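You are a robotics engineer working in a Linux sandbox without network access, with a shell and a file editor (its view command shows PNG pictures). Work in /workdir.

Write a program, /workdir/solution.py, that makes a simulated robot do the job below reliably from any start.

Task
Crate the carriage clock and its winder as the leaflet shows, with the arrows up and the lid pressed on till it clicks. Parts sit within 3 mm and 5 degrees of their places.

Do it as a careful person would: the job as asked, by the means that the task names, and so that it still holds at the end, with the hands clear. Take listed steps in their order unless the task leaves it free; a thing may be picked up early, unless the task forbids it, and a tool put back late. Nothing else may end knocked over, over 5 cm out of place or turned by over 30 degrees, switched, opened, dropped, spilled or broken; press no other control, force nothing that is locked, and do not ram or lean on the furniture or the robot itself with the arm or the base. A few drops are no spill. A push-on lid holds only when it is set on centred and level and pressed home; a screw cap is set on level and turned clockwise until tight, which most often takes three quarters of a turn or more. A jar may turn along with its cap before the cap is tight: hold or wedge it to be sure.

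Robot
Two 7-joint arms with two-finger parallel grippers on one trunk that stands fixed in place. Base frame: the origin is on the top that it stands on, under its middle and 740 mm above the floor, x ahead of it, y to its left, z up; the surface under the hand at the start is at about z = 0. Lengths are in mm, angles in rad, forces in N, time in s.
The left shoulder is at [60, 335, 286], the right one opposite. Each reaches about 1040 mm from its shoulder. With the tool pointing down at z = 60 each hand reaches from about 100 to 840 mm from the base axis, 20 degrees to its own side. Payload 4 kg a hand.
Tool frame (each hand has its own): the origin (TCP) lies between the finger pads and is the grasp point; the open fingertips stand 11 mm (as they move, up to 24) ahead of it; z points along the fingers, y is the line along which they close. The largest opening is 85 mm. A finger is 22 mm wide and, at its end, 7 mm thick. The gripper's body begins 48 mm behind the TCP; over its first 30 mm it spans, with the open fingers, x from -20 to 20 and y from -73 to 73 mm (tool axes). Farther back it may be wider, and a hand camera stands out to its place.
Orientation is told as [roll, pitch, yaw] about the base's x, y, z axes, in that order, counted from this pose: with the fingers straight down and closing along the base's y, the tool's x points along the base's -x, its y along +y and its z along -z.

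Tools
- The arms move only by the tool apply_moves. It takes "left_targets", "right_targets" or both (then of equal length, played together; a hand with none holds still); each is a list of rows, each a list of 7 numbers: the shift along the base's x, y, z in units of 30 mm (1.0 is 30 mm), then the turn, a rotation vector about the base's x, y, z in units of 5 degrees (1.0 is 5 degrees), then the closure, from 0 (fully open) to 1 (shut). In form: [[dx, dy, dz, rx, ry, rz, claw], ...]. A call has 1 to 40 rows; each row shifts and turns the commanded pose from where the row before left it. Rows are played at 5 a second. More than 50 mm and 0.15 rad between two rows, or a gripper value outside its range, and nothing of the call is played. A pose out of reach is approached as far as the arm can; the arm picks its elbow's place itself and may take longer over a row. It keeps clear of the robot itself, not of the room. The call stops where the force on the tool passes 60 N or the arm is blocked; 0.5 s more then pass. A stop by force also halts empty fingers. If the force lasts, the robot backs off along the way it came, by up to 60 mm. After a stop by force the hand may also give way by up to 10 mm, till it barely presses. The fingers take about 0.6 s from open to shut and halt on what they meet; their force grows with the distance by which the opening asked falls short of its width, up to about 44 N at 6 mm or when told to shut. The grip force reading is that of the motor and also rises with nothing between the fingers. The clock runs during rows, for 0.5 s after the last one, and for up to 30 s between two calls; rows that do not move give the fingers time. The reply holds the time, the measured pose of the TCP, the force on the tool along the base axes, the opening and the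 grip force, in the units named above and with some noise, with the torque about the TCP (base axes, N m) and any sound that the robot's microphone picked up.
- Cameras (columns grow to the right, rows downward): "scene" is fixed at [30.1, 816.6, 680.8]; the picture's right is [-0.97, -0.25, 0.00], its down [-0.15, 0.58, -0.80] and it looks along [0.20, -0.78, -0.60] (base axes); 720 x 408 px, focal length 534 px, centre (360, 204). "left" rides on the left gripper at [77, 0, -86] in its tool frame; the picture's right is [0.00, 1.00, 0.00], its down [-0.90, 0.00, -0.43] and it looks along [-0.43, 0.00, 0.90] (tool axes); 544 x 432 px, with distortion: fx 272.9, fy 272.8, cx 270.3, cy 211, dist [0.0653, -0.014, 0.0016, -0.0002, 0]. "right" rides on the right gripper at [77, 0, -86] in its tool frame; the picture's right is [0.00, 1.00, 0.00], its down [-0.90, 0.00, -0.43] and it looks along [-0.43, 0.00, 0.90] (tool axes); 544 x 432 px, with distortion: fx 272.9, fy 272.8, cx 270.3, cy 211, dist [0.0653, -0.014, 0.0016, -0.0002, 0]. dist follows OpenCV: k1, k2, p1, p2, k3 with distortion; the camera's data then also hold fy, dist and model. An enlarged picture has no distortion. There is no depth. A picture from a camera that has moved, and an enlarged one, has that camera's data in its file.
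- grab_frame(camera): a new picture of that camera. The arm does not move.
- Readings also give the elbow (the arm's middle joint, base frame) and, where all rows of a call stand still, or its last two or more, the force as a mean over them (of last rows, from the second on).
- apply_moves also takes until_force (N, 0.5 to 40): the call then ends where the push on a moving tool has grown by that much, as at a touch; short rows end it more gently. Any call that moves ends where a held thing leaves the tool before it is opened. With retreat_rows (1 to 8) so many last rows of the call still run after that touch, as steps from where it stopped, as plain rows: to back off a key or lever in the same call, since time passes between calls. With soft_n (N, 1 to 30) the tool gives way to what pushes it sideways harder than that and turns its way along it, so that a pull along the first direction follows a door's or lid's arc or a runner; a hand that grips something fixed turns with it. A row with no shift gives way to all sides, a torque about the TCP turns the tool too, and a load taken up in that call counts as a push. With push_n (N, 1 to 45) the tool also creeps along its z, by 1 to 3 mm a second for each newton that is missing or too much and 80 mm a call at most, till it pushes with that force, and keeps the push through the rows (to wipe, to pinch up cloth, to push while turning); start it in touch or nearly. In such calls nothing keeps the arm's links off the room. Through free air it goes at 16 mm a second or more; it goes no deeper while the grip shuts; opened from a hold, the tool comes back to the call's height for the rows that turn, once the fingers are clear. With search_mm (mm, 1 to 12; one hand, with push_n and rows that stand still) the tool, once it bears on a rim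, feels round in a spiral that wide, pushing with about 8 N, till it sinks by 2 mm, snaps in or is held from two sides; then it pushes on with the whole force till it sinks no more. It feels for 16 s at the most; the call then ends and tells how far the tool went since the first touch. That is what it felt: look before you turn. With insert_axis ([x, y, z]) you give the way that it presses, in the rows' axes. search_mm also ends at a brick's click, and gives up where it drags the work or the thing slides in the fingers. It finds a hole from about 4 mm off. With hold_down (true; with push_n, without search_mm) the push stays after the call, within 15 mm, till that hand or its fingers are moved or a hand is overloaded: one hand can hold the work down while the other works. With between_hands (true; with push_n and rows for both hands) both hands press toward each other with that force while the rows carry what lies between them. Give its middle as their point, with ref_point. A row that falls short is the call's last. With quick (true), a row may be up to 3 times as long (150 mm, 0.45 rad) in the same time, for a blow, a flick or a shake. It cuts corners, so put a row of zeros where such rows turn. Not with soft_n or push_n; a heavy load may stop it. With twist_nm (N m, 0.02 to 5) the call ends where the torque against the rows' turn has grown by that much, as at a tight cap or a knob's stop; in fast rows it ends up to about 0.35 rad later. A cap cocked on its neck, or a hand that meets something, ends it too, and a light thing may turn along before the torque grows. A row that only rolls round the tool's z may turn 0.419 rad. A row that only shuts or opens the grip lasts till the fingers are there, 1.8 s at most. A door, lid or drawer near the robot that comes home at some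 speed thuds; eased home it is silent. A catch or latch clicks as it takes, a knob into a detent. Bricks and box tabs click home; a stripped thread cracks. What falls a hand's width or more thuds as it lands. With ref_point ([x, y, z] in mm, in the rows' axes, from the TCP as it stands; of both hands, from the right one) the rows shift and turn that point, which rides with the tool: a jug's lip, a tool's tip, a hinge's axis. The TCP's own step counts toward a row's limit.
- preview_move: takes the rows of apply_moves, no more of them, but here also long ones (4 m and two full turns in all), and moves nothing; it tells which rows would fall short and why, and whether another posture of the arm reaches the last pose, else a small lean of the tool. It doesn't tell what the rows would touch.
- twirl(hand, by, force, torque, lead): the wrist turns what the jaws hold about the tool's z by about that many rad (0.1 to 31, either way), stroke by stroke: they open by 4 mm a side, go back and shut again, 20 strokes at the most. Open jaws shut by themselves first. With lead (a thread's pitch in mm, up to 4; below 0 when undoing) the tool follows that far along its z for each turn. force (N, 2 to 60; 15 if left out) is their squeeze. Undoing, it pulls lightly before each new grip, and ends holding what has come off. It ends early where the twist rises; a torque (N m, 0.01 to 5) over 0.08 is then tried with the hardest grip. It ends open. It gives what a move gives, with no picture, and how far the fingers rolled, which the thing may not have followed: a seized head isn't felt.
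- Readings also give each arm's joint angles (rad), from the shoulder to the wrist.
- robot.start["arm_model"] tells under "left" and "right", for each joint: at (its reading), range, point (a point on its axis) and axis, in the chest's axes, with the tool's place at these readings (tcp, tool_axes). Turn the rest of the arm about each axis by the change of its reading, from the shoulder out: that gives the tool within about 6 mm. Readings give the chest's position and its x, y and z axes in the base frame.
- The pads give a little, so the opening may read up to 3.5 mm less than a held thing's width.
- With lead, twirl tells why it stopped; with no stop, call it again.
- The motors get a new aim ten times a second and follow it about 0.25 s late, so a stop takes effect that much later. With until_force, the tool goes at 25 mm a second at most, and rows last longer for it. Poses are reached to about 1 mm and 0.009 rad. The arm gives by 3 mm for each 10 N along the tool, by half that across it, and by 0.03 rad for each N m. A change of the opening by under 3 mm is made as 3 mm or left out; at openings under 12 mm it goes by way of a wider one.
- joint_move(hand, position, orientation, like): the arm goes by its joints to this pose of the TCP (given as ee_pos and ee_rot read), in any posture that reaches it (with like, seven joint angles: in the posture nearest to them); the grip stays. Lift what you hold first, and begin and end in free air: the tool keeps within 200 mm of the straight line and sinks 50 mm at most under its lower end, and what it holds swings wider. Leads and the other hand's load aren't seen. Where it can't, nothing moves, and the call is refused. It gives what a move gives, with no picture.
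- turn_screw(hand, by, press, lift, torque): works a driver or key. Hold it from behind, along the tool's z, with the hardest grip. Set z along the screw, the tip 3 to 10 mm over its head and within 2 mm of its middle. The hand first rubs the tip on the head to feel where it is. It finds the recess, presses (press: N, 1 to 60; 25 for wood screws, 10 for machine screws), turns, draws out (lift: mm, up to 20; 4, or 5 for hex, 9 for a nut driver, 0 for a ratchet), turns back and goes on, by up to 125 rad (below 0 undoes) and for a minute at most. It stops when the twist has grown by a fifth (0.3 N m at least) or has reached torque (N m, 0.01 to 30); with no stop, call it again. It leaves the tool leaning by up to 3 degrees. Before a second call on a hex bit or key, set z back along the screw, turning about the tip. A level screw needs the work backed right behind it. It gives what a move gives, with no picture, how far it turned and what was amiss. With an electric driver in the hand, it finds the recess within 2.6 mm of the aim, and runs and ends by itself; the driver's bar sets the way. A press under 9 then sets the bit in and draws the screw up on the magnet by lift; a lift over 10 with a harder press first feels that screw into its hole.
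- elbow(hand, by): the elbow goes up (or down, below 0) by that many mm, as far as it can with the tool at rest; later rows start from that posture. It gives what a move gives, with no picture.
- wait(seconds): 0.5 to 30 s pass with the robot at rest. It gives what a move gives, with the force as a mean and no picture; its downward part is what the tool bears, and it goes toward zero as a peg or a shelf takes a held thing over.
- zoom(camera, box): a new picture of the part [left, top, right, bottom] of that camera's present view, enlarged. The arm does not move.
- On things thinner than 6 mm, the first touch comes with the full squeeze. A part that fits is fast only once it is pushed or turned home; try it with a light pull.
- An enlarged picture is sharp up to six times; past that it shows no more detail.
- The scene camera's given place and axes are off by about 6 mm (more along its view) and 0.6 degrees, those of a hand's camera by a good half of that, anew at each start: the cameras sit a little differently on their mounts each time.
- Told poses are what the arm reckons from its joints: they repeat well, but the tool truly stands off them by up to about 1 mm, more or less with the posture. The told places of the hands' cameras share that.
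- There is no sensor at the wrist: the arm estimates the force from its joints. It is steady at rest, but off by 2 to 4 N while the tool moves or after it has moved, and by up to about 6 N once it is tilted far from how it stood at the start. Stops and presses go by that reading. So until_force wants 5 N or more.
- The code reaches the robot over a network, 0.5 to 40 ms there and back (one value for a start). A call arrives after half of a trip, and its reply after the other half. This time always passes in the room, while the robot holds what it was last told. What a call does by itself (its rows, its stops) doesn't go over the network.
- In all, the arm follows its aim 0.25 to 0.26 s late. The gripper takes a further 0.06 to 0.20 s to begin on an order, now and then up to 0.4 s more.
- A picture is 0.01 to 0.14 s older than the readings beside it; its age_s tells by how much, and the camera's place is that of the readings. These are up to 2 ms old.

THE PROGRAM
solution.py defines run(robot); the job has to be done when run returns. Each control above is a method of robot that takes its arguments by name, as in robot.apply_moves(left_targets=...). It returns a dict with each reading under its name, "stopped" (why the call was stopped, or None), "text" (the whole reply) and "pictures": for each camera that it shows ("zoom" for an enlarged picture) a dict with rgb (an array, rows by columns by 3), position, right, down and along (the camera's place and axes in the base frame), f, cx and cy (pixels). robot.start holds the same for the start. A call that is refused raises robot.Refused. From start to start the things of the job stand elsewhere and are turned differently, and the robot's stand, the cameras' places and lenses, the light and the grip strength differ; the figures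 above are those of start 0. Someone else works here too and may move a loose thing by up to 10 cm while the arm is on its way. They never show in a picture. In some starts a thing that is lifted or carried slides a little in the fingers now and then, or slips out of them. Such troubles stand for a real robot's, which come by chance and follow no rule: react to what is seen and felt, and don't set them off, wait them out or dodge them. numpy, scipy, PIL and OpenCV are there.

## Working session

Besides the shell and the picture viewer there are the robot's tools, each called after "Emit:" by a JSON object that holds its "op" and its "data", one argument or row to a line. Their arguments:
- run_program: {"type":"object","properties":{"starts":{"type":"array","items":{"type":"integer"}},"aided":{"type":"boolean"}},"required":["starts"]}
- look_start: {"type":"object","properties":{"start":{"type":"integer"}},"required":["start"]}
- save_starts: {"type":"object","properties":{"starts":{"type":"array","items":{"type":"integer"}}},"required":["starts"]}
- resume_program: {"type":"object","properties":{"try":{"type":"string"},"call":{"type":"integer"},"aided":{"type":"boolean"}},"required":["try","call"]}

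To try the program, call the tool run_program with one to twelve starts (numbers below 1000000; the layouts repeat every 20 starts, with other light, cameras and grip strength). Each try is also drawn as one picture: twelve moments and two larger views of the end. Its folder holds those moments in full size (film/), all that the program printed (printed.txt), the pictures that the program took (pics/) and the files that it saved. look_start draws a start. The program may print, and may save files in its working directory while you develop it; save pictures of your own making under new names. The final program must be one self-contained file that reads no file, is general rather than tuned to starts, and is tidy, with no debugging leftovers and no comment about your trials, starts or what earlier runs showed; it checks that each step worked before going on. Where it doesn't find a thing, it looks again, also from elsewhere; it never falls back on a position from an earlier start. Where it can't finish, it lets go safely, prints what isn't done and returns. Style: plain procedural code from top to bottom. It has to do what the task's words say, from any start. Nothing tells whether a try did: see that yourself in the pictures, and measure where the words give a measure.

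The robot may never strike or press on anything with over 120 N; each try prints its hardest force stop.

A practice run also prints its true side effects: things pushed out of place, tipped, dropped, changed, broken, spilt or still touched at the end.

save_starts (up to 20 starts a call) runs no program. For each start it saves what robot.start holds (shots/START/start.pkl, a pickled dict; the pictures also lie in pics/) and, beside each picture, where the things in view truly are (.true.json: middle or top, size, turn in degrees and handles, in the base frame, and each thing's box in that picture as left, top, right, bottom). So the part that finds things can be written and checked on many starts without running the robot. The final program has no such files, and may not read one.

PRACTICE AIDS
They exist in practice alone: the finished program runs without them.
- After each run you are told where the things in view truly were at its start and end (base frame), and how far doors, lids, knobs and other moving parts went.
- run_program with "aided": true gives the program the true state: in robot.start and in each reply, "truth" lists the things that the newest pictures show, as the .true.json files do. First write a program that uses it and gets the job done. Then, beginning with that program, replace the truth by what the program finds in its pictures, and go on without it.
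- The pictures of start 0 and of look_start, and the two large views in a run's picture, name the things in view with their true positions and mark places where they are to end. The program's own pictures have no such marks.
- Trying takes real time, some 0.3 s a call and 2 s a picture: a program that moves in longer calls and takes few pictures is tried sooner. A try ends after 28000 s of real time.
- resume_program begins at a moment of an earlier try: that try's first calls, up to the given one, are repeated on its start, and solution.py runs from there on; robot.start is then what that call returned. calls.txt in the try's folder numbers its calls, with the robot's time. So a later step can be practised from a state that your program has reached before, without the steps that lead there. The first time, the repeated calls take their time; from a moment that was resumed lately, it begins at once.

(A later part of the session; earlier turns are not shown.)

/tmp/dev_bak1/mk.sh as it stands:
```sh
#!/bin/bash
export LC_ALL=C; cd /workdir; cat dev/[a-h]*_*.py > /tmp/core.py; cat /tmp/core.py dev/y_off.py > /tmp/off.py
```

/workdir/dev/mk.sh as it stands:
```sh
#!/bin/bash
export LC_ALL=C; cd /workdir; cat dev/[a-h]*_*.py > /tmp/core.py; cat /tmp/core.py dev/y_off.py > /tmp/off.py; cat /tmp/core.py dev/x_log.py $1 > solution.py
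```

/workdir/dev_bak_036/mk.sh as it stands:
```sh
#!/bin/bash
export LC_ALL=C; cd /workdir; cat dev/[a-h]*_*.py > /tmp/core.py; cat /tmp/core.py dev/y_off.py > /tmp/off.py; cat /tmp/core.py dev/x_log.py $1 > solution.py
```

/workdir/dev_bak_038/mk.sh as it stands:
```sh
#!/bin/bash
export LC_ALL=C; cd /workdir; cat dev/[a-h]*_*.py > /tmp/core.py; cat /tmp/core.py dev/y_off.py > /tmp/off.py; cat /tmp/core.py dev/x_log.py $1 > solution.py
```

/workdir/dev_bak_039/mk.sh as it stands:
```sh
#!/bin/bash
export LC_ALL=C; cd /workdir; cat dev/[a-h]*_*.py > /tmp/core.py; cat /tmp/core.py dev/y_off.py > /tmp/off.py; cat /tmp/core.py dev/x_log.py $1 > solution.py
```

```bash
cd /workdir; dev/odd 040 14; grep -h "headroom" runs/040*/log.txt | awk '{print $4}' | sort | uniq -c; dev/lg 040_start122 "FORCED again left" 40 1| cut -c1-200; dev/lg 040_start122 "clock ==> placed" 45 | cut -c1-200
```

```text
040_start122 bed:a bed:p winder:a winder:p clock:a clock:p cap:l cap:a cap:p p1:p p2:a p2:p p3:a p3:p p4:p far:p near:a near:s near:s left:a left:l right:p lid:p t 991 pics 261 cpu 29
[45 93] apply l [ 1.7 -0.5 87.4] F [1.2, 0.6, 2.9] o 54.0 {'until_force': 8} STOP ['stopped in row 7 (left hand): the held thing left the tool; 
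[53 106] move_part foam bed ==> again 
[119 176] move_part winder ==> again 
[196 273] move_part clock ==> again 1.6s
[254 341] joint r [-46.9 -96.1 167.2] F [0.6, -0.2, -0.5] o 53.3 STOP ['stopped (right hand): the held thing left the tool; 
[254 341] travel FAILED 
[255 341] refit #111 see_load v[83] UNSEEN sup [0.15, 0.17, 0.46, 0.56] n 110 d [0. 0.] [-46.8 -96. 153.5 0.2 0.5 0.7] 
[296 396] move_part foam cap ==> again 
[408 529] move_part post 2 ==> again 
[475 606] move_part post 3 ==> again 
[615 763] move_part near panel ==> again 
[615 763] move_part near panel ==> stuck 
[619 770] move_part near panel ==> stuck 
[668 839] move_part left panel ==> again 
040_start126 bed:a bed:p winder:a winder:p clock:l clock:l clock:a clock:p cap:a cap:p p1:p p2:a p2:p p3:a p3:p p4:p far:p near:a near:s left:a left:p right:p lid:p t 1080 pics 262 cpu 39
[56 90] slides_in -> False 
[73 110] move_part foam bed ==> again 
[138 190] move_part winder ==> again 
[278 391] move_part clock ==> again 1.1s
[354 492] move_part foam cap ==> again 
[383 522] drops_on -> False 
[466 618] move_part post 2 ==> again 
[533 694] move_part post 3 ==> again 1.1s
[674 863] move_part near panel ==> again 
[674 863] move_part near panel ==> stuck 
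[723 934] move_part left panel ==> again 
[755 970] apply l [-72.1 -2. 152.3] F [-2.1, -0.7, 1.7] o 4.9 {'until_force': 14} STOP ["stopped in row 28 (left hand): the force on the tool changed 
040_start137 bed:a bed:p winder:a winder:p clock:a clock:p cap:a cap:p p1:p p2:a p2:p p3:a p3:p p4:p far:p near:a near:s left:a left:p right:p lid:p t 966 pics 248 cpu 27
[60 101] move_part foam bed ==> again 
[126 177] move_part winder ==> again 
[201 271] move_part clock ==> again 1.5s
[279 369] move_part foam cap ==> again 
[377 473] move_part post 2 ==> again 
[437 542] apply l [ 73. -42.3 170. ] F [-2.0, 3.5, -0.5] o 20.0 {'until_force': 8} STOP ["stopped in row 10 (left hand): the force on the tool changed
[438 542] slides_in -> False 
[446 551] apply l [ 73.7 -41.9 170.1] F [-0.5, 2.6, -0.3] o 20.0 {'until_force': 8} STOP ["stopped in row 10 (left hand): the force on the tool change
[447 551] slides_in -> False 
[466 575] move_part post 3 ==> again 1.0s
[483 590] travel FAILED 
[484 590] travel FAILED 
[609 735] move_part near panel ==> again 
[609 735] move_part near panel ==> stuck 
      4 120
     61 45
      1 80
[668 839] FORCED again left panel
[668 839] move_part left panel ==> again 
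[668 839] plan left panel n 28 final True left w 5 o 13.0 slant 0/0 goal [-72 -0 101 0 0 90.] 
[669 840] apply l [-40.9 35 288.2] F [-0.6, -0.4, 1.7] o 12.7 
[670 841] joint l [-5.9 44.1 261.] F [0.4, 1.4, 1.0] o 12.7 
[671 843] joint l [-72.6 0.1 263.1] F [0.6, -0.5, -0.9] o 12.7 
[674 843] fit #269 see_site v[229, 230, 231] sup 0.96 n 521 d [1.73 0.2] [0.64 -1.59 0.25 -0.14 0.11 -0.11] 
[675 845] joint l [-70.9 -1.6 206.2] F [0.7, 0.7, 0.3] o 12.7 
[676 845] refit #270 see_part v[232] sup [0.98] n 61 d [1.1 1.1] [-70.1 -1.1 103.6 -0.1 0.9 89.6] 
[677 846] apply l [-70.3 1 184.6] F [-0.5, 0.0, 0.6] o 12.7 
[678 847] apply l [-70.1 0.5 184.7] F [-0.1, 1.5, 0.6] o 12.7 
[679 848] apply l [-70.2 -0.1 184.6] F [-0.1, 1.6, 1.0] o 12.7 
[680 848] refit #271 see_part v[233] sup [0.99] n 36 d [0.2 0.2] [-70.2 -1 103.7 -0.2 1 89.6] 
[681 850] apply l [-70.6 -0.2 152.8] F [-0.8, 0.9, 0.4] o 12.7 {'until_force': 12} 
[682 851] apply l [-70.6 -0.2 152.9] F [-0.7, 0.9, 0.7] o 4.8 
[682 851] headroom 120 
[683 855] apply l [-70.7 -0.7 273.1] F [-0.2, 1.1, -1.8] o 4.8 
[685 855] refit #272 see_load v[234, 235] UNSEEN sup [0.61, 0.69, 0.69, 0.27] n 91 d [0 0.] [-70.7 -1.6 223.9 0 0.9 89.5] 
[686 862] apply l [-70.3 -0.3 153.] F [-0.4, 0.1, 3.8] o 4.8 {'until_force': 8} 
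[686 862] lower to 103.7 F [-0.4 0.1 3.8] o 4.8 part [-70.3 -1.2 103.8 0 0.9 89.5] 
[687 863] apply l [-70.4 -0.3 151.3] F [0.0, -0.2, 1.0] o 12.7 
[688 864] apply l [-70.5 0.3 197.3] F [-0.4, 0.4, -0.8] o 12.7 
[688 864] pick -> False 
[688 864] move_part left panel ==> lost 
[689 867] joint l [-117.7 -4.2 290.5] F [-0.3, 1.7, -1.0] o 12.7 
[691 870] joint l [-27.2 -46.5 223.7] F [-0.2, 0.7, 1.1] o 12.7 
[692 872] joint l [-31.8 26.9 290.1] F [-1.5, 0.8, 1.6] o 12.7 
[693 872] refit #276 inspect v[236, 237] sup [0.92, 0.93] n 143 d [1.2 0.7] [-70.4 -1.2 102.5 -0.3 0.3 89.7] 
[693 872] inspect -> True 
[693 872] plan right panel n 28 final True right w 5 o 27.0 slant 0/0 goal [72 0 101 0 0 90.] 
[694 874] joint l [-99.6 -8.1 267.6] F [0.4, 0.7, 1.9] o 12.7 
[695 877] joint l [-331.1 -29.9 210.1] F [0.4, 0.3, 1.5] o 12.7 
[696 880] joint l [-474.6 -187.1 278.3] F [0.1, -0.1, 0.7] o 12.7 
[697 881] apply r [636.4 -187.4 277.8] F [0.9, 0.1, -0.1] o 27.1 
[698 885] joint r [394.7 -15.5 280.5] F [0.0, -2.0, 0.1] o 27.1 
[699 888] joint r [72 -0.2 262.2] F [1.1, 0.5, 1.7] o 27.1 
[702 888] fit #278 see_site v[238, 239, 240] sup 0.98 n 538 d [1.2 0.18] [0.76 -0.29 -0.88 -0.11 -0.05 0.13] 
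[703 891] joint r [355.5 115.2 164.6] F [0.0, 1.1, 1.7] o 27.1 
[704 891] refit #279 see_part v[241] sup [1.0] n 124 d [0.8 0.3] [355.7 114.8 61.1 -0.1 -0.3 0.1] 
[705 892] apply r [354.9 114.4 142.4] F [0.5, 0.1, 2.0] o 27.1 
[228 303] move_part clock ==> placed 
[233 312] search (84, 58, 23) v[75, 76] 0.85 [-74.34 -138.62 26.64 -0.45 -0.59 9.48] 1.6s
[233 312] inspect -> True 1.7s
[233 312] plan foam cap n 108 final True right w 58 o 80.0 slant 1/0 goal [0 0 135.5 0 0 0.] 
[240 326] fit #107 see_site v[77, 78, 79] sup 0.85 n 288 d [1.17 0.39] [-0.75 -0.76 0.5 0.06 0.04 -0.38] 
[243 329] refit #108 see_part v[80] sup [0.95] n 132 d [2.1 0.6] [-74.2 -138.3 24.6 -0.3 -0.1 9.3] 
[249 334] refit #109 see_part v[81] sup [0.96] n 132 d [0.2 0.2] [-74.1 -138.3 24.4 -0.1 -0.1 9.3] 
[251 338] headroom 45 
[253 340] refit #110 see_load v[82] sup [1.0] n 109 d [0.4 0.5] [-73.8 -138.1 68.6 -0.4 -0.6 9.3] 
[253 340] pick -> True 
[254 341] joint r [-46.9 -96.1 167.2] F [0.6, -0.2, -0.5] o 53.3 STOP ['stopped (right hand): the held thing left the tool; the commanded pose is now the measured one']
[254 341] travel FAILED 
[255 341] refit #111 see_load v[83] UNSEEN sup [0.15, 0.17, 0.46, 0.56] n 110 d [0 0.] [-46.8 -96 153.5 0.2 0.5 0.7] 
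[255 341] headroom 120 
[257 343] move_part foam cap ==> lost 
[261 357] search (84, 58, 23) v[84, 85] 0.95 [-63.25 -115.32 25.87 1.33 -0.27 4.3] 1.5s
[261 357] inspect -> True 1.6s
[261 357] plan foam cap n 32 final True right w 58 o 66.0 slant 1/0 goal [0 0 135.5 0 0 0.] 
[265 361] fit #115 see_site v[86, 87, 88] sup 0.92 n 278 d [1.17 0.43] [-0.61 -0.92 0.39 0.03 -0.09 -0.42] 
[268 363] refit #116 see_part v[89] sup [1.0] n 132 d [1.4 0.7] [-62.8 -115.4 24.6 0.7 -0 4.4] 
[274 369] refit #117 see_part v[90] sup [1.0] n 132 d [0.2 0.4] [-62.6 -115.3 24.5 0.3 -0.2 4.4] 
[276 372] headroom 45 
[278 374] refit #118 see_load v[91] sup [0.99] n 110 d [0.6 0.6] [-62.1 -115.4 67.5 0.4 -0.4 4.6] 
[278 374] pick -> True 
[281 376] refit #119 see_load v[92] sup [0.95] n 110 d [0.1 0.1] [-0.7 -0.6 165.7 -0.3 -0.2 -0.3] 
[285 381] lower to 146.4 F [0.4 0.9 1.9] o 53.5 part [-0.8 -0.6 147 0 -0.1 -0.3] 
[288 383] refit #120 drops_on v[93] sup [1.0] n 132 d [1.1 0.2] [-0.6 -0.8 134.8 -0.1 -0.1 -0.6] 
[288 383] drops_on -> True 
[291 386] refit #121 see_part v[94] sup [0.97] n 132 d [1.3 0.2] [-0.6 -1.2 134.6 -0 0.1 -0.5] 
[296 396] refit #122 inspect v[95, 96] sup [0.9, 0.9, 0.9] n 282 d [0.7 1.] [-1.2 -1.1 135 1 0 -0.4] 
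[296 396] inspect -> True 
[296 396] FORCED again foam cap
[296 396] move_part foam cap ==> again 
[296 396] plan foam cap n 230 final True right w 58 o 80.0 slant 1/0 goal [0 0 135.5 0 0 0.] 
[301 403] fit #125 see_site v[97, 98, 99] sup 0.00 n 0 d [0 0.] [0 0 0 0 0 0.] 
[305 404] fit #126 see_site v[100, 101, 102] sup 0.00 n 0 d [0 0.] [0 0 0 0 0 0.] 
[309 414] fit #127 see_site v[103, 104, 105] sup 0.00 n 0 d [0 0.] [0 0 0 0 0 0.] 
[313 423] fit #128 see_site v[106, 107, 108] sup 0.00 n 0 d [0 0.] [0 0 0 0 0 0.] 
[320 437] fit #129 see_site v[109, 110, 111] sup 1.00 n 14 d [1.66 0.1] [-1.01 -1.29 0.24 -0.02 0.03 0.1] 
[322 438] refit #130 see_part v[112] sup [0.98] n 132 d [1.3 0.4] [-0.1 -1.7 135 0.6 0.1 -0.5] 
[327 443] refit #131 see_part v[113] sup [1.0] n 132 d [0.5 0.5] [-0.1 -1.7 134.5 0.1 -0.1 -0.7] 
[329 446] headroom 45 
[331 447] refit #132 see_load v[114] sup [0.97] n 116 d [0.9 0.8] [0.4 -2.3 180.9 0.6 -0.8 -0.7] 
[331 447] pick -> True 
[333 448] refit #133 see_load v[115] sup [0.99] n 116 d [0.1 0.1] [-0.4 -1.1 165.4 0.2 0.1 0.1] 
```

```bash
cd /workdir; bash dev/mk.sh
```

```text
(no output)
```

Emit:
{"op": "run_program", "data": {
  "starts": [142,146,147,148,149,151,152,156,157,158,159,143]
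}}

```text
start 142: the program ran to its end; ended at 736 s after 538 calls; force stops 0; side effects: none; picture: runs/041_start142/film.png
truly, at the start (base frame, mm): foam bed middle [346.0, 306.0, 29.0], turned 126.0 degrees; carriage clock middle [485.0, 382.0, 50.0], turned -100.0 degrees; clock winder middle [250.0, 425.0, 43.0], turned -90.0 degrees; foam cap middle [197.0, 155.0, 26.0], turned 99.0 degrees; corner post middle [435.0, 250.0, 78.0], turned -90.0 degrees; corner post middle [435.0, 315.0, 78.0], turned -90.0 degrees; corner post middle [435.0, 380.0, 78.0], turned -90.0 degrees; corner post middle [435.0, 445.0, 78.0], turned -90.0 degrees; long panel middle [450.0, -130.0, 61.0], turned -90.0 degrees; short panel middle [450.0, -275.0, 61.0], turned -90.0 degrees; long panel middle [395.0, -130.0, 61.0], turned -90.0 degrees; short panel middle [395.0, -275.0, 61.0], turned -90.0 degrees; crate lid middle [239.0, -223.0, 31.0], turned -136.0 degrees; crate leaflet middle [615.0, 80.0, 133.0], turned -90.0 degrees; crate base middle [335.0, 80.0, 37.0], turned -90.0 degrees; crate job board middle [335.0, 80.0, 15.0], turned -90.0 degrees
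truly, at the end (base frame, mm): foam bed middle [335.0, 80.0, 69.0], turned -89.0 degrees; carriage clock middle [336.0, 80.0, 100.0], turned -90.0 degrees; corner post middle [378.0, 8.0, 90.0], turned -90.0 degrees; corner post middle [378.0, 152.0, 90.0], turned -90.0 degrees; corner post middle [292.0, 8.0, 90.0], turned -90.0 degrees; corner post middle [292.0, 152.0, 90.0], turned 180.0 degrees; long panel middle [292.0, 80.0, 101.0], turned -90.0 degrees; short panel middle [334.0, 8.0, 101.0], turned 0.0 degrees; crate lid middle [335.0, 80.0, 158.0], turned -91.0 degrees; orange t-shirt middle [321.0, -521.0, 32.0], its own corners (two of the hem, then the upper outer ends) [[236.0, -535.0, 2.0], [313.0, -517.0, 1.0], [369.0, -619.0, 1.0], [264.0, -447.0, 1.0]], the middle of its top edge [411.0, -549.0, 2.0], 20% lying open; towel middle [322.0, 736.0, 21.0], its own corners [[286.0, 709.0, 3.0], [372.0, 631.0, 3.0], [351.0, 892.0, 5.0], [188.0, 737.0, 4.0]], 30% lying open
The clock is crated and the lid is on.
bed:p winder:p clock:p cap:p p1:p p2:p p3:p p4:l p4:a p4:l p4:p far:p near:p left:p right:p lid:p t 736 pics 174 cpu 25

start 146: the program ran to its end; ended at 756 s after 559 calls; force stops 0; side effects: none; picture: runs/041_start146/film.png
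truly, at the start (base frame, mm): foam bed middle [305.0, 332.0, 29.0], turned -88.0 degrees; carriage clock middle [255.0, 629.0, 20.0], turned -155.0 degrees; clock winder middle [200.0, 475.0, 43.0], turned -90.0 degrees; foam cap middle [109.0, 111.0, 20.0], turned 85.0 degrees; corner post middle [385.0, 300.0, 78.0], turned -90.0 degrees; corner post middle [385.0, 365.0, 78.0], turned -90.0 degrees; corner post middle [385.0, 430.0, 78.0], turned -90.0 degrees; corner post middle [385.0, 495.0, 78.0], turned -90.0 degrees; long panel middle [400.0, -80.0, 61.0], turned -90.0 degrees; short panel middle [400.0, -225.0, 61.0], turned -90.0 degrees; long panel middle [345.0, -80.0, 61.0], turned -90.0 degrees; short panel middle [345.0, -225.0, 61.0], turned -90.0 degrees; crate lid middle [141.0, -185.0, 31.0], turned -165.0 degrees; towel middle [272.0, 786.0, 21.0], its own corners [[236.0, 759.0, 3.0], [322.0, 681.0, 3.0], [301.0, 942.0, 5.0], [138.0, 787.0, 4.0]], 30% lying open; crate base middle [285.0, 130.0, 37.0], turned -90.0 degrees; crate leaflet middle [556.0, 143.0, 133.0], turned -91.0 degrees
truly, at the end (base frame, mm): foam bed middle [285.0, 130.0, 69.0], turned -90.0 degrees; carriage clock middle [285.0, 129.0, 100.0], turned -90.0 degrees; clock winder middle [285.0, 83.0, 89.0], turned -90.0 degrees; corner post middle [328.0, 202.0, 90.0], turned -90.0 degrees; corner post middle [242.0, 58.0, 90.0], turned 180.0 degrees; corner post middle [242.0, 202.0, 90.0], turned -90.0 degrees; long panel middle [242.0, 131.0, 101.0], turned -90.0 degrees; crate lid middle [285.0, 130.0, 158.0], turned -90.0 degrees; orange t-shirt middle [271.0, -471.0, 32.0], its own corners (two of the hem, then the upper outer ends) [[186.0, -485.0, 2.0],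 [263.0, -467.0, 1.0], [319.0, -569.0, 1.0], [214.0, -397.0, 1.0]], the middle of its top edge [361.0, -499.0, 2.0], 20% lying open; towel middle [273.0, 786.0, 21.0], its own corners [[236.0, 759.0, 3.0], [322.0, 681.0, 3.0], [301.0, 942.0, 5.0], [138.0, 787.0, 4.0]], 30% lying open
The clock is crated and the lid is on.
bed:p winder:p clock:l clock:l clock:p cap:p p1:p p2:p p3:p p4:p far:p near:p left:p right:p lid:p t 756 pics 168 cpu 34

start 147: the program ran to its end; ended at 730 s after 555 calls; force stops 0; side effects: none; picture: runs/041_start147/film.png
truly, at the start (base frame, mm): foam bed middle [369.0, 201.0, 29.0], turned -77.0 degrees; carriage clock middle [311.0, 323.0, 50.0], turned -17.0 degrees; clock winder middle [250.0, 325.0, 43.0], turned -90.0 degrees; foam cap middle [172.0, 28.0, 23.0], turned -90.0 degrees; corner post middle [435.0, 150.0, 78.0], turned -90.0 degrees; corner post middle [435.0, 215.0, 78.0], turned -90.0 degrees; corner post middle [435.0, 280.0, 78.0], turned -90.0 degrees; corner post middle [435.0, 345.0, 78.0], turned -90.0 degrees; long panel middle [450.0, -230.0, 61.0], turned -90.0 degrees; short panel middle [450.0, -375.0, 61.0], turned -90.0 degrees; long panel middle [395.0, -230.0, 61.0], turned -90.0 degrees; short panel middle [395.0, -375.0, 61.0], turned -90.0 degrees; crate lid middle [239.0, -342.0, 31.0], turned 115.0 degrees; crate base middle [335.0, -20.0, 37.0], turned -90.0 degrees; crate leaflet middle [611.0, -15.0, 133.0], turned -90.0 degrees; crate job board middle [335.0, -20.0, 15.0], turned -90.0 degrees
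truly, at the end (base frame, mm): foam bed middle [335.0, -21.0, 69.0], turned -90.0 degrees; carriage clock middle [335.0, -21.0, 100.0], turned -90.0 degrees; corner post middle [378.0, -92.0, 90.0], turned -90.0 degrees; corner post middle [378.0, 52.0, 90.0], turned -90.0 degrees; corner post middle [292.0, -92.0, 90.0], turned -90.0 degrees; corner post middle [292.0, 52.0, 90.0], turned -90.0 degrees; long panel middle [292.0, -19.0, 101.0], turned -90.0 degrees; crate lid middle [335.0, -20.0, 158.0], turned 90.0 degrees; orange t-shirt middle [321.0, -621.0, 32.0], its own corners (two of the hem, then the upper outer ends) [[236.0, -635.0, 2.0], [313.0, -617.0, 1.0], [369.0, -719.0, 1.0], [264.0, -547.0, 1.0]], the middle of its top edge [411.0, -649.0, 2.0], 20% lying open; towel middle [322.0, 636.0, 21.0], its own corners [[286.0, 609.0, 3.0], [372.0, 531.0, 3.0], [351.0, 792.0, 5.0], [188.0, 637.0, 4.0]], 30% lying open
The clock is crated and the lid is on.
bed:p winder:p clock:p cap:p p1:p p2:p p3:p p4:l p4:p far:p near:p left:l left:p right:p lid:l lid:p t 730 pics 180 cpu 25

start 148: the program ran to its end; ended at 667 s after 482 calls; force stops 0; side effects: none; picture: runs/041_start148/film.png
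truly, at the start (base frame, mm): foam bed middle [329.0, 259.0, 29.0], turned 93.0 degrees; carriage clock middle [307.0, 450.0, 50.0], turned 103.0 degrees; clock winder middle [250.0, 425.0, 43.0], turned -90.0 degrees; foam cap middle [169.0, 233.0, 23.0], turned -146.0 degrees; corner post middle [435.0, 250.0, 78.0], turned -90.0 degrees; corner post middle [435.0, 315.0, 78.0], turned -90.0 degrees; corner post middle [435.0, 380.0, 78.0], turned -90.0 degrees; corner post middle [435.0, 445.0, 78.0], turned -90.0 degrees; long panel middle [450.0, -130.0, 61.0], turned -90.0 degrees; short panel middle [450.0, -275.0, 61.0], turned -90.0 degrees; long panel middle [395.0, -130.0, 61.0], turned -90.0 degrees; short panel middle [395.0, -275.0, 61.0], turned -90.0 degrees; crate lid middle [219.0, -193.0, 31.0], turned -174.0 degrees; crate leaflet middle [614.0, 4.0, 133.0], turned -90.0 degrees; crate base middle [335.0, 80.0, 37.0], turned -90.0 degrees; crate job board middle [335.0, 80.0, 15.0], turned -90.0 degrees
truly, at the end (base frame, mm): foam bed middle [335.0, 80.0, 69.0], turned -90.0 degrees; corner post middle [378.0, 8.0, 90.0], turned -90.0 degrees; corner post middle [378.0, 152.0, 90.0], turned -180.0 degrees; corner post middle [292.0, 8.0, 90.0], turned -90.0 degrees; corner post middle [292.0, 152.0, 90.0], turned 180.0 degrees; long panel middle [292.0, 80.0, 101.0], turned -90.0 degrees; crate lid middle [335.0, 80.0, 158.0], turned -90.0 degrees; orange t-shirt middle [321.0, -520.0, 32.0], its own corners (two of the hem, then the upper outer ends) [[236.0, -535.0, 2.0], [313.0, -517.0, 1.0], [369.0, -619.0, 1.0], [264.0, -447.0, 1.0]], the middle of its top edge [411.0, -548.0, 2.0], 20% lying open; towel middle [322.0, 736.0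, 21.0], its own corners [[286.0, 709.0, 3.0], [371.0, 631.0, 3.0], [350.0, 893.0, 5.0], [188.0, 737.0, 4.0]], 30% lying open
The clock is crated and the lid is on.
bed:p winder:p clock:p cap:p p1:p p2:p p3:p p4:p far:p near:p left:p right:p lid:p t 667 pics 153 cpu 22

start 149: the program ran to its end; ended at 602 s after 455 calls; force stops 0; side effects: none; picture: runs/041_start149/film.png
truly, at the start (base frame, mm): foam bed middle [269.0, 308.0, 29.0], turned -4.0 degrees; carriage clock middle [311.0, 415.0, 50.0], turned 90.0 degrees; clock winder middle [200.0, 475.0, 43.0], turned -90.0 degrees; foam cap middle [132.0, 84.0, 26.0], turned -104.0 degrees; corner post middle [385.0, 300.0, 78.0], turned -90.0 degrees; corner post middle [385.0, 365.0, 78.0], turned -90.0 degrees; corner post middle [385.0, 430.0, 78.0], turned -90.0 degrees; corner post middle [385.0, 495.0, 78.0], turned -90.0 degrees; long panel middle [400.0, -80.0, 61.0], turned -90.0 degrees; short panel middle [400.0, -225.0, 61.0], turned -90.0 degrees; long panel middle [345.0, -80.0, 61.0], turned -90.0 degrees; short panel middle [345.0, -225.0, 61.0], turned -90.0 degrees; crate lid middle [135.0, -178.0, 31.0], turned 20.0 degrees; crate base middle [285.0, 130.0, 37.0], turned -90.0 degrees; crate leaflet middle [562.0, 140.0, 133.0], turned -91.0 degrees; crate job board middle [285.0, 130.0, 15.0], turned -90.0 degrees
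truly, at the end (base frame, mm): foam bed middle [285.0, 131.0, 69.0], turned -90.0 degrees; carriage clock middle [286.0, 131.0, 100.0], turned -90.0 degrees; clock winder middle [285.0, 83.0, 89.0], turned -90.0 degrees; foam cap middle [285.0, 131.0, 135.0], turned -90.0 degrees; corner post middle [328.0, 58.0, 90.0], turned -90.0 degrees; corner post middle [328.0, 202.0, 90.0], turned -90.0 degrees; corner post middle [242.0, 58.0, 90.0], turned -89.0 degrees; corner post middle [242.0, 202.0, 90.0], turned 180.0 degrees; long panel middle [242.0, 130.0, 101.0], turned -90.0 degrees; short panel middle [286.0, 58.0, 101.0], turned 0.0 degrees; long panel middle [328.0, 130.0, 101.0], turned -90.0 degrees; short panel middle [286.0, 201.0, 101.0], turned 0.0 degrees; crate lid middle [285.0, 130.0, 158.0], turned 90.0 degrees; orange t-shirt middle [271.0, -470.0, 32.0], its own corners (two of the hem, then the upper outer ends) [[186.0, -485.0, 2.0], [263.0, -467.0, 1.0], [319.0, -569.0, 1.0], [214.0, -397.0, 1.0]], the middle of its top edge [361.0, -498.0, 2.0], 20% lying open; towel middle [272.0, 786.0, 21.0], its own corners [[236.0, 759.0, 3.0], [321.0, 681.0, 3.0], [300.0, 943.0, 5.0], [138.0, 787.0, 4.0]], 30% lying open
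The clock is crated and the lid is on.
bed:p winder:p clock:p cap:p p1:p p2:p p3:p p4:p far:p near:p left:p right:p lid:p t 602 pics 153 cpu 21

start 151: the program ran to its end; ended at 647 s after 483 calls; force stops 0; side effects: none; picture: runs/041_start151/film.png
truly, at the start (base frame, mm): foam bed middle [474.0, 111.0, 29.0], turned -93.0 degrees; carriage clock middle [372.0, 599.0, 44.0], turned -110.0 degrees; clock winder middle [250.0, 475.0, 43.0], turned -90.0 degrees; foam cap middle [172.0, 246.0, 24.0], turned 14.0 degrees; corner post middle [435.0, 300.0, 78.0], turned -90.0 degrees; corner post middle [435.0, 365.0, 78.0], turned -90.0 degrees; corner post middle [435.0, 430.0, 78.0], turned -90.0 degrees; corner post middle [435.0, 495.0, 78.0], turned -90.0 degrees; long panel middle [450.0, -80.0, 61.0], turned -90.0 degrees; short panel middle [450.0, -225.0, 61.0], turned -90.0 degrees; long panel middle [395.0, -80.0, 61.0], turned -90.0 degrees; short panel middle [395.0, -225.0, 61.0], turned -90.0 degrees; crate lid middle [245.0, -223.0, 31.0], turned 141.0 degrees; crate leaflet middle [615.0, 130.0, 133.0], turned -90.0 degrees; crate base middle [335.0, 130.0, 37.0], turned -90.0 degrees; crate job board middle [335.0, 130.0, 15.0], turned -90.0 degrees
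truly, at the end (base frame, mm): foam bed middle [336.0, 130.0, 69.0], turned -90.0 degrees; carriage clock middle [336.0, 130.0, 100.0], turned -89.0 degrees; corner post middle [378.0, 58.0, 90.0], turned -90.0 degrees; corner post middle [378.0, 202.0, 90.0], turned -90.0 degrees; corner post middle [292.0, 58.0, 90.0], turned 180.0 degrees; corner post middle [292.0, 202.0, 90.0], turned 180.0 degrees; crate lid middle [335.0, 130.0, 158.0], turned 90.0 degrees; orange t-shirt middle [321.0, -471.0, 32.0], its own corners (two of the hem, then the upper outer ends) [[236.0, -485.0, 2.0], [313.0, -467.0, 1.0], [369.0, -569.0, 1.0], [264.0, -397.0, 1.0]], the middle of its top edge [411.0, -499.0, 2.0], 20% lying open; towel middle [322.0, 786.0, 21.0], its own corners [[286.0, 759.0, 3.0], [372.0, 681.0, 3.0], [351.0, 942.0, 5.0], [188.0, 787.0, 4.0]], 30% lying open
The clock is crated and the lid is on.
bed:p winder:p clock:p cap:p p1:p p2:p p3:p p4:p far:p near:p left:p right:p lid:p t 647 pics 155 cpu 25

start 152: the program ran to its end; ended at 685 s after 483 calls; force stops 0; side effects: none; picture: runs/041_start152/film.png
truly, at the start (base frame, mm): foam bed middle [329.0, 155.0, 29.0], turned 150.0 degrees; carriage clock middle [389.0, 397.0, 50.0], turned 5.0 degrees; foam cap middle [184.0, 188.0, 26.0], turned 16.0 degrees; corner post middle [435.0, 150.0, 78.0], turned -90.0 degrees; corner post middle [435.0, 215.0, 78.0], turned -90.0 degrees; corner post middle [435.0, 280.0, 78.0], turned -90.0 degrees; corner post middle [435.0, 345.0, 78.0], turned -90.0 degrees; long panel middle [450.0, -230.0, 61.0], turned -90.0 degrees; short panel middle [450.0, -375.0, 61.0], turned -90.0 degrees; long panel middle [395.0, -230.0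, 61.0], turned -90.0 degrees; short panel middle [395.0, -375.0, 61.0], turned -90.0 degrees; crate lid middle [268.0, -306.0, 31.0], turned -168.0 degrees; crate base middle [335.0, -20.0, 37.0], turned -90.0 degrees; crate leaflet middle [615.0, -20.0, 133.0], turned -90.0 degrees; crate job board middle [335.0, -20.0, 15.0], turned -90.0 degrees
truly, at the end (base frame, mm): foam bed middle [336.0, -20.0, 69.0], turned -90.0 degrees; carriage clock middle [336.0, -20.0, 100.0], turned -89.0 degrees; corner post middle [378.0, -92.0, 90.0], turned -90.0 degrees; corner post middle [378.0, 52.0, 90.0], turned -90.0 degrees; corner post middle [292.0, -92.0, 90.0], turned -90.0 degrees; corner post middle [292.0, 52.0, 90.0], turned -90.0 degrees; long panel middle [292.0, -20.0, 101.0], turned -90.0 degrees; short panel middle [336.0, -91.0, 101.0], turned 0.0 degrees; short panel middle [336.0, 52.0, 101.0], turned 0.0 degrees; crate lid middle [335.0, -20.0, 158.0], turned -90.0 degrees; orange t-shirt middle [321.0, -620.0, 32.0], its own corners (two of the hem, then the upper outer ends) [[236.0, -635.0, 2.0], [313.0, -617.0, 1.0], [369.0, -719.0, 1.0], [264.0, -547.0, 1.0]], the middle of its top edge [411.0, -648.0, 2.0], 20% lying open; towel middle [322.0, 636.0, 21.0], its own corners [[286.0, 609.0, 3.0], [371.0, 531.0, 3.0], [350.0, 793.0, 5.0], [188.0, 637.0, 4.0]], 30% lying open
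The clock is crated and the lid is on.
bed:p winder:p clock:l clock:p cap:p p1:p p2:p p3:p p4:p far:p near:p left:p right:p lid:p t 684 pics 160 cpu 26

start 156: the program ran to its end; ended at 610 s after 473 calls; force stops 0; side effects: none; picture: runs/041_start156/film.png
truly, at the start (base frame, mm): foam bed middle [314.0, 161.0, 29.0], turned -17.0 degrees; carriage clock middle [487.0, 286.0, 50.0], turned -112.0 degrees; clock winder middle [250.0, 325.0, 43.0], turned -90.0 degrees; foam cap middle [185.0, -97.0, 26.0], turned -155.0 degrees; corner post middle [435.0, 150.0, 78.0], turned -90.0 degrees; corner post middle [435.0, 215.0, 78.0], turned -90.0 degrees; corner post middle [435.0, 280.0, 78.0], turned -90.0 degrees; corner post middle [435.0, 345.0, 78.0], turned -90.0 degrees; long panel middle [450.0, -230.0, 61.0], turned -90.0 degrees; short panel middle [450.0, -375.0, 61.0], turned -90.0 degrees; long panel middle [395.0, -230.0, 61.0], turned -90.0 degrees; short panel middle [395.0, -375.0, 61.0], turned -90.0 degrees; crate lid middle [230.0, -304.0, 31.0], turned 175.0 degrees; crate leaflet middle [613.0, -1.0, 133.0], turned -90.0 degrees; crate base middle [335.0, -20.0, 37.0], turned -90.0 degrees; crate job board middle [335.0, -20.0, 15.0], turned -90.0 degrees
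truly, at the end (base frame, mm): foam bed middle [334.0, -20.0, 69.0], turned -90.0 degrees; carriage clock middle [335.0, -21.0, 100.0], turned -90.0 degrees; corner post middle [378.0, -92.0, 90.0], turned -90.0 degrees; corner post middle [378.0, 52.0, 90.0], turned -90.0 degrees; corner post middle [292.0, -92.0, 90.0], turned 180.0 degrees; corner post middle [292.0, 52.0, 90.0], turned -180.0 degrees; long panel middle [292.0, -19.0, 101.0], turned -90.0 degrees; short panel middle [335.0, 52.0, 101.0], turned 0.0 degrees; crate lid middle [335.0, -20.0, 158.0], turned -90.0 degrees; orange t-shirt middle [321.0, -620.0, 32.0], its own corners (two of the hem, then the upper outer ends) [[236.0, -635.0, 2.0], [313.0, -617.0, 1.0], [369.0, -719.0, 1.0], [264.0, -547.0, 1.0]], the middle of its top edge [411.0, -648.0, 2.0], 20% lying open; towel middle [322.0, 636.0, 21.0], its own corners [[286.0, 609.0, 3.0], [371.0, 531.0, 3.0], [350.0, 793.0, 5.0], [188.0, 637.0, 4.0]], 30% lying open
The clock is crated and the lid is on.
bed:p winder:p clock:p cap:p p1:p p2:p p3:p p4:p far:p near:p left:p right:p lid:p t 610 pics 153 cpu 22

start 157: the program ran to its end; ended at 660 s after 509 calls; force stops 0; side effects: none; picture: runs/041_start157/film.png
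truly, at the start (base frame, mm): foam bed middle [340.0, 290.0, 29.0], turned -90.0 degrees; carriage clock middle [385.0, 484.0, 50.0], turned -97.0 degrees; clock winder middle [250.0, 425.0, 43.0], turned -90.0 degrees; foam cap middle [175.0, 257.0, 24.0], turned -180.0 degrees; corner post middle [435.0, 250.0, 78.0], turned -90.0 degrees; corner post middle [435.0, 315.0, 78.0], turned -90.0 degrees; corner post middle [435.0, 380.0, 78.0], turned -90.0 degrees; corner post middle [435.0, 445.0, 78.0], turned -90.0 degrees; long panel middle [450.0, -130.0, 61.0], turned -90.0 degrees; short panel middle [450.0, -275.0, 61.0], turned -90.0 degrees; long panel middle [395.0, -130.0, 61.0], turned -90.0 degrees; short panel middle [395.0, -275.0, 61.0], turned -90.0 degrees; crate lid middle [279.0, -300.0, 31.0], turned -104.0 degrees; crate leaflet middle [616.0, 60.0, 133.0], turned -90.0 degrees; crate base middle [335.0, 80.0, 37.0], turned -90.0 degrees; crate job board middle [335.0, 80.0, 15.0], turned -90.0 degrees
truly, at the end (base frame, mm): foam bed middle [335.0, 79.0, 69.0], turned -91.0 degrees; carriage clock middle [335.0, 78.0, 100.0], turned -91.0 degrees; clock winder middle [334.0, 32.0, 89.0], turned -90.0 degrees; foam cap middle [335.0, 78.0, 135.0], turned 89.0 degrees; corner post middle [378.0, 8.0, 90.0], turned -90.0 degrees; corner post middle [378.0, 152.0, 90.0], turned -90.0 degrees; corner post middle [292.0, 8.0, 90.0], turned -180.0 degrees; corner post middle [292.0, 152.0, 90.0], turned -180.0 degrees; long panel middle [292.0, 80.0, 101.0], turned -90.0 degrees; short panel middle [335.0, 7.0, 101.0], turned 1.0 degrees; long panel middle [379.0, 80.0, 101.0], turned -90.0 degrees; short panel middle [335.0, 152.0, 101.0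], turned 0.0 degrees; crate lid middle [335.0, 80.0, 158.0], turned -90.0 degrees; orange t-shirt middle [321.0, -521.0, 32.0], its own corners (two of the hem, then the upper outer ends) [[236.0, -535.0, 2.0], [313.0, -517.0, 1.0], [369.0, -619.0, 1.0], [264.0, -447.0, 1.0]], the middle of its top edge [411.0, -549.0, 2.0], 20% lying open; towel middle [322.0, 736.0, 21.0], its own corners [[286.0, 709.0, 3.0], [372.0, 631.0, 3.0], [351.0, 892.0, 5.0], [188.0, 737.0, 4.0]], 30% lying open
The clock is crated and the lid is on.
bed:p winder:p clock:p cap:p p1:p p2:p p3:p p4:p far:p near:p left:p right:p lid:p t 660 pics 157 cpu 22

start 158: the program ran to its end; ended at 706 s after 535 calls; force stops 0; side effects: none; picture: runs/041_start158/film.png
truly, at the start (base frame, mm): foam bed middle [340.0, 390.0, 29.0], turned -90.0 degrees; carriage clock middle [434.0, 681.0, 20.0], turned -154.0 degrees; clock winder middle [250.0, 525.0, 43.0], turned -90.0 degrees; foam cap middle [212.0, 239.0, 26.0], turned -111.0 degrees; corner post middle [435.0, 350.0, 78.0], turned -90.0 degrees; corner post middle [435.0, 415.0, 78.0], turned -90.0 degrees; corner post middle [435.0, 480.0, 78.0], turned -90.0 degrees; corner post middle [435.0, 545.0, 78.0], turned -90.0 degrees; long panel middle [450.0, -30.0, 61.0], turned -90.0 degrees; short panel middle [450.0, -175.0, 61.0], turned -90.0 degrees; long panel middle [395.0, -30.0, 61.0], turned -90.0 degrees; short panel middle [395.0, -175.0, 61.0], turned -90.0 degrees; crate lid middle [213.0, -148.0, 31.0], turned -46.0 degrees; crate base middle [335.0, 180.0, 37.0], turned -90.0 degrees; crate job board middle [335.0, 180.0, 15.0], turned -90.0 degrees; crate leaflet middle [613.0, 168.0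, 133.0], turned -89.0 degrees
truly, at the end (base frame, mm): foam bed middle [335.0, 180.0, 69.0], turned -89.0 degrees; carriage clock middle [336.0, 180.0, 100.0], turned -89.0 degrees; corner post middle [378.0, 108.0, 90.0], turned -90.0 degrees; corner post middle [378.0, 252.0, 90.0], turned -90.0 degrees; corner post middle [292.0, 108.0, 90.0], turned 180.0 degrees; corner post middle [292.0, 252.0, 90.0], turned -180.0 degrees; short panel middle [336.0, 252.0, 101.0], turned 0.0 degrees; crate lid middle [335.0, 180.0, 158.0], turned -90.0 degrees; orange t-shirt middle [321.0, -420.0, 32.0], its own corners (two of the hem, then the upper outer ends) [[236.0, -435.0, 2.0], [313.0, -417.0, 1.0], [369.0, -519.0, 1.0], [264.0, -347.0, 1.0]], the middle of its top edge [411.0, -448.0, 2.0], 20% lying open; towel middle [322.0, 836.0, 21.0], its own corners [[286.0, 809.0, 3.0], [371.0, 731.0, 3.0], [350.0, 993.0, 5.0], [188.0, 837.0, 4.0]], 30% lying open
The clock is crated and the lid is on.
bed:p winder:p clock:l clock:l clock:p cap:p p1:p p2:p p3:p p4:p far:p near:p left:p right:p lid:p t 706 pics 173 cpu 41

start 159: the program ran to its end; ended at 676 s after 494 calls; force stops 0; side effects: none; picture: runs/041_start159/film.png
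truly, at the start (base frame, mm): foam bed middle [262.0, 233.0, 29.0], turned 29.0 degrees; carriage clock middle [466.0, 467.0, 43.0], turned -175.0 degrees; clock winder middle [200.0, 375.0, 43.0], turned -90.0 degrees; foam cap middle [103.0, 198.0, 21.0], turned 138.0 degrees; corner post middle [385.0, 200.0, 78.0], turned -90.0 degrees; corner post middle [385.0, 265.0, 78.0], turned -90.0 degrees; corner post middle [385.0, 330.0, 78.0], turned -90.0 degrees; corner post middle [385.0, 395.0, 78.0], turned -90.0 degrees; long panel middle [400.0, -180.0, 61.0], turned -90.0 degrees; short panel middle [400.0, -325.0, 61.0], turned -90.0 degrees; long panel middle [345.0, -180.0, 61.0], turned -90.0 degrees; short panel middle [345.0, -325.0, 61.0], turned -90.0 degrees; crate lid middle [204.0, -279.0, 31.0], turned 106.0 degrees; crate base middle [285.0, 30.0, 37.0], turned -90.0 degrees; crate leaflet middle [562.0, 25.0, 133.0], turned -89.0 degrees; crate job board middle [285.0, 30.0, 15.0], turned -90.0 degrees
truly, at the end (base frame, mm): foam bed middle [285.0, 30.0, 69.0], turned -90.0 degrees; carriage clock middle [285.0, 30.0, 100.0], turned -89.0 degrees; corner post middle [328.0, -42.0, 90.0], turned -90.0 degrees; corner post middle [328.0, 102.0, 90.0], turned -90.0 degrees; corner post middle [242.0, -42.0, 90.0], turned -89.0 degrees; corner post middle [242.0, 102.0, 90.0], turned -90.0 degrees; long panel middle [242.0, 30.0, 101.0], turned -90.0 degrees; short panel middle [285.0, 102.0, 101.0], turned 0.0 degrees; crate lid middle [285.0, 30.0, 158.0], turned 90.0 degrees; orange t-shirt middle [271.0, -570.0, 32.0], its own corners (two of the hem, then the upper outer ends) [[186.0, -585.0, 2.0], [263.0, -567.0, 1.0], [319.0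, -669.0, 1.0], [214.0, -497.0, 1.0]], the middle of its top edge [361.0, -598.0, 2.0], 20% lying open; towel middle [272.0, 686.0, 21.0], its own corners [[236.0, 659.0, 3.0], [321.0, 581.0, 3.0], [300.0, 843.0, 5.0], [138.0, 687.0, 4.0]], 30% lying open
The clock is crated and the lid is on.
bed:p winder:p clock:p cap:p p1:p p2:p p3:p p4:p far:p near:p left:p right:p lid:p t 676 pics 154 cpu 32

start 143: the program ran to its end; ended at 753 s after 552 calls; force stops 0; side effects: none; picture: runs/041_start143/film.png
truly, at the start (base frame, mm): foam bed middle [340.0, 240.0, 29.0], turned -90.0 degrees; carriage clock middle [551.0, 387.0, 20.0], turned -100.0 degrees; clock winder middle [250.0, 375.0, 43.0], turned -90.0 degrees; foam cap middle [164.0, 136.0, 22.0], turned -169.0 degrees; corner post middle [435.0, 200.0, 78.0], turned -90.0 degrees; corner post middle [435.0, 265.0, 78.0], turned -90.0 degrees; corner post middle [435.0, 330.0, 78.0], turned -90.0 degrees; corner post middle [435.0, 395.0, 78.0], turned -90.0 degrees; long panel middle [450.0, -180.0, 61.0], turned -90.0 degrees; short panel middle [450.0, -325.0, 61.0], turned -90.0 degrees; long panel middle [395.0, -180.0, 61.0], turned -90.0 degrees; short panel middle [395.0, -325.0, 61.0], turned -90.0 degrees; crate lid middle [278.0, -278.0, 31.0], turned 165.0 degrees; crate base middle [335.0, 30.0, 37.0], turned -90.0 degrees; crate job board middle [335.0, 30.0, 15.0], turned -90.0 degrees; crate leaflet middle [616.0, -52.0, 133.0], turned -90.0 degrees
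truly, at the end (base frame, mm): foam bed middle [335.0, 29.0, 69.0], turned -90.0 degrees; carriage clock middle [335.0, 28.0, 100.0], turned -90.0 degrees; clock winder middle [335.0, -18.0, 89.0], turned -90.0 degrees; foam cap middle [335.0, 29.0, 135.0], turned 90.0 degrees; corner post middle [378.0, -42.0, 90.0], turned -91.0 degrees; corner post middle [378.0, 102.0, 90.0], turned -90.0 degrees; corner post middle [292.0, -42.0, 90.0], turned -180.0 degrees; corner post middle [292.0, 102.0, 90.0], turned -90.0 degrees; long panel middle [292.0, 30.0, 101.0], turned -90.0 degrees; short panel middle [335.0, -42.0, 101.0], turned 0.0 degrees; long panel middle [379.0, 30.0, 101.0], turned -90.0 degrees; crate lid middle [335.0, 30.0, 158.0], turned -90.0 degrees; orange t-shirt middle [321.0, -571.0, 32.0], its own corners (two of the hem, then the upper outer ends) [[236.0, -585.0, 2.0], [313.0, -567.0, 1.0], [369.0, -669.0, 1.0], [264.0, -497.0, 1.0]], the middle of its top edge [411.0, -599.0, 2.0], 20% lying open; towel middle [322.0, 686.0, 21.0], its own corners [[286.0, 659.0, 3.0], [372.0, 581.0, 3.0], [351.0, 842.0, 5.0], [188.0, 687.0, 4.0]], 30% lying open
The clock is crated and the lid is on.
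bed:p winder:p clock:l clock:l clock:l clock:p cap:p p1:p p2:p p3:l p3:p p4:p far:p near:p left:p right:p lid:p t 753 pics 178 cpu 35
```

```bash
cd /workdir; dev/odd 041 6
```

```text
041_start142 bed:p winder:p clock:p cap:p p1:p p2:p p3:p p4:l p4:a p4:l p4:p far:p near:p left:p right:p lid:p t 736 pics 174 cpu 25
[268 366] joint l [-262.7 90.7 183.8] F [-0.5, -0.6, -0.9] o 10.3 STOP ['stopped (left hand): the held thing left the tool; 
[268 366] travel FAILED 
[274 374] refit #108 inspect v[87, 88] UNSEEN sup [0.19, 0.26, 0.28, 0.32] n 699 d [0. 0.] [-263.7 89.4 73.6 0.2 0.6 -24.9] 
[274 374] inspect -> False 
[289 406] move_part post 4 ==> again 
041_start143 bed:p winder:p clock:l clock:l clock:l clock:p cap:p p1:p p2:p p3:l p3:p p4:p far:p near:p left:p right:p lid:p t 753 pics 178 cpu 35
[132 200] refit #43 see_part v[38] UNSEEN sup [0.43, 0.49, 0.53, 0.48] n 254 d [0. 0.] [-379.8 0.1 33.5 -90.6 -0.1 -90.2] 
[219 335] apply r [-106.2 -172.6 32.9] F [0.5, -0.3, 1.2] o 54.2 STOP ['stopped in row 1 (right hand): the held thing left the tool; 
[308 439] apply l [-300. 101. 175.2] F [0.8, 1.6, -2.9] o 10.5 STOP ['stopped in row 6 (left hand): the held thing left the tool; 
[310 441] pick -> False 
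041_start146 bed:p winder:p clock:l clock:l clock:p cap:p p1:p p2:p p3:p p4:p far:p near:p left:p right:p lid:p t 756 pics 168 cpu 34
[153 238] apply l [-387.6 -0.1 57.1] F [1.3, 2.9, -2.3] o 63.1 {'until_force': 8} STOP ["stopped in row 9 (left hand): the force on the tool changed b
[217 338] apply r [ 17.7 -180. 31.7] F [0.9, -0.1, 0.8] o 54.3 STOP ['stopped in row 1 (right hand): the held thing left the tool; 
041_start147 bed:p winder:p clock:p cap:p p1:p p2:p p3:p p4:l p4:p far:p near:p left:l left:p right:p lid:l lid:p t 730 pics 180 cpu 25
[157 217] drops_on -> False 
[285 363] apply l [-364.5 100.4 179.3] F [-1.6, 1.7, 0.0] o 10.5 STOP ['stopped in row 6 (left hand): the held thing left the tool; 
[287 366] pick -> False 
[421 548] joint r [-117.3 0.7 262. ] F [-0.1, 0.7, 0.4] o 0.0 STOP ['heard: thud', 'stopped (right hand): the held thing left the tool; 
[421 548] travel FAILED 
[520 682] joint l [195.2 -2.6 224.5] F [2.4, 2.5, 4.4] o 11.5 STOP ['heard: thud', 'stopped (left hand): the held thing left the tool; 
041_start148 bed:p winder:p clock:p cap:p p1:p p2:p p3:p p4:p far:p near:p left:p right:p lid:p t 667 pics 153 cpu 22
[402 550] apply l [-71.8 -0.1 149.8] F [1.9, -0.1, 0.2] o 4.8 {'until_force': 14} STOP ["stopped in row 28 (left hand): the force on the tool changed 
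041_start149 bed:p winder:p clock:p cap:p p1:p p2:p p3:p p4:p far:p near:p left:p right:p lid:p t 602 pics 153 cpu 21
041_start151 bed:p winder:p clock:p cap:p p1:p p2:p p3:p p4:p far:p near:p left:p right:p lid:p t 647 pics 155 cpu 25
041_start152 bed:p winder:p clock:l clock:p cap:p p1:p p2:p p3:p p4:p far:p near:p left:p right:p lid:p t 684 pics 160 cpu 26
[92 171] refit #31 see_part v[34] UNSEEN sup [0.19, 0.16, 0.29, 0.4] n 200 d [0. 0.] [-416.8 55.2 49.8 0.6 -1.5 95.9] 
041_start156 bed:p winder:p clock:p cap:p p1:p p2:p p3:p p4:p far:p near:p left:p right:p lid:p t 610 pics 153 cpu 22
041_start157 bed:p winder:p clock:p cap:p p1:p p2:p p3:p p4:p far:p near:p left:p right:p lid:p t 660 pics 157 cpu 22
[270 363] apply l [ 72.9 -43.3 168.7] F [-0.2, -0.1, 3.7] o 20.0 {'until_force': 8} STOP ["stopped in row 9 (left hand): the force on the tool changed
[271 363] slides_in -> False 
041_start158 bed:p winder:p clock:l clock:l clock:p cap:p p1:p p2:p p3:p p4:p far:p near:p left:p right:p lid:p t 706 pics 173 cpu 41
041_start159 bed:p winder:p clock:p cap:p p1:p p2:p p3:p p4:p far:p near:p left:p right:p lid:p t 676 pics 154 cpu 32
[100 157] travel FAILED 2.2s
[100 157] travel FAILED 2.1s
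[100 157] travel FAILED 2.1s
```

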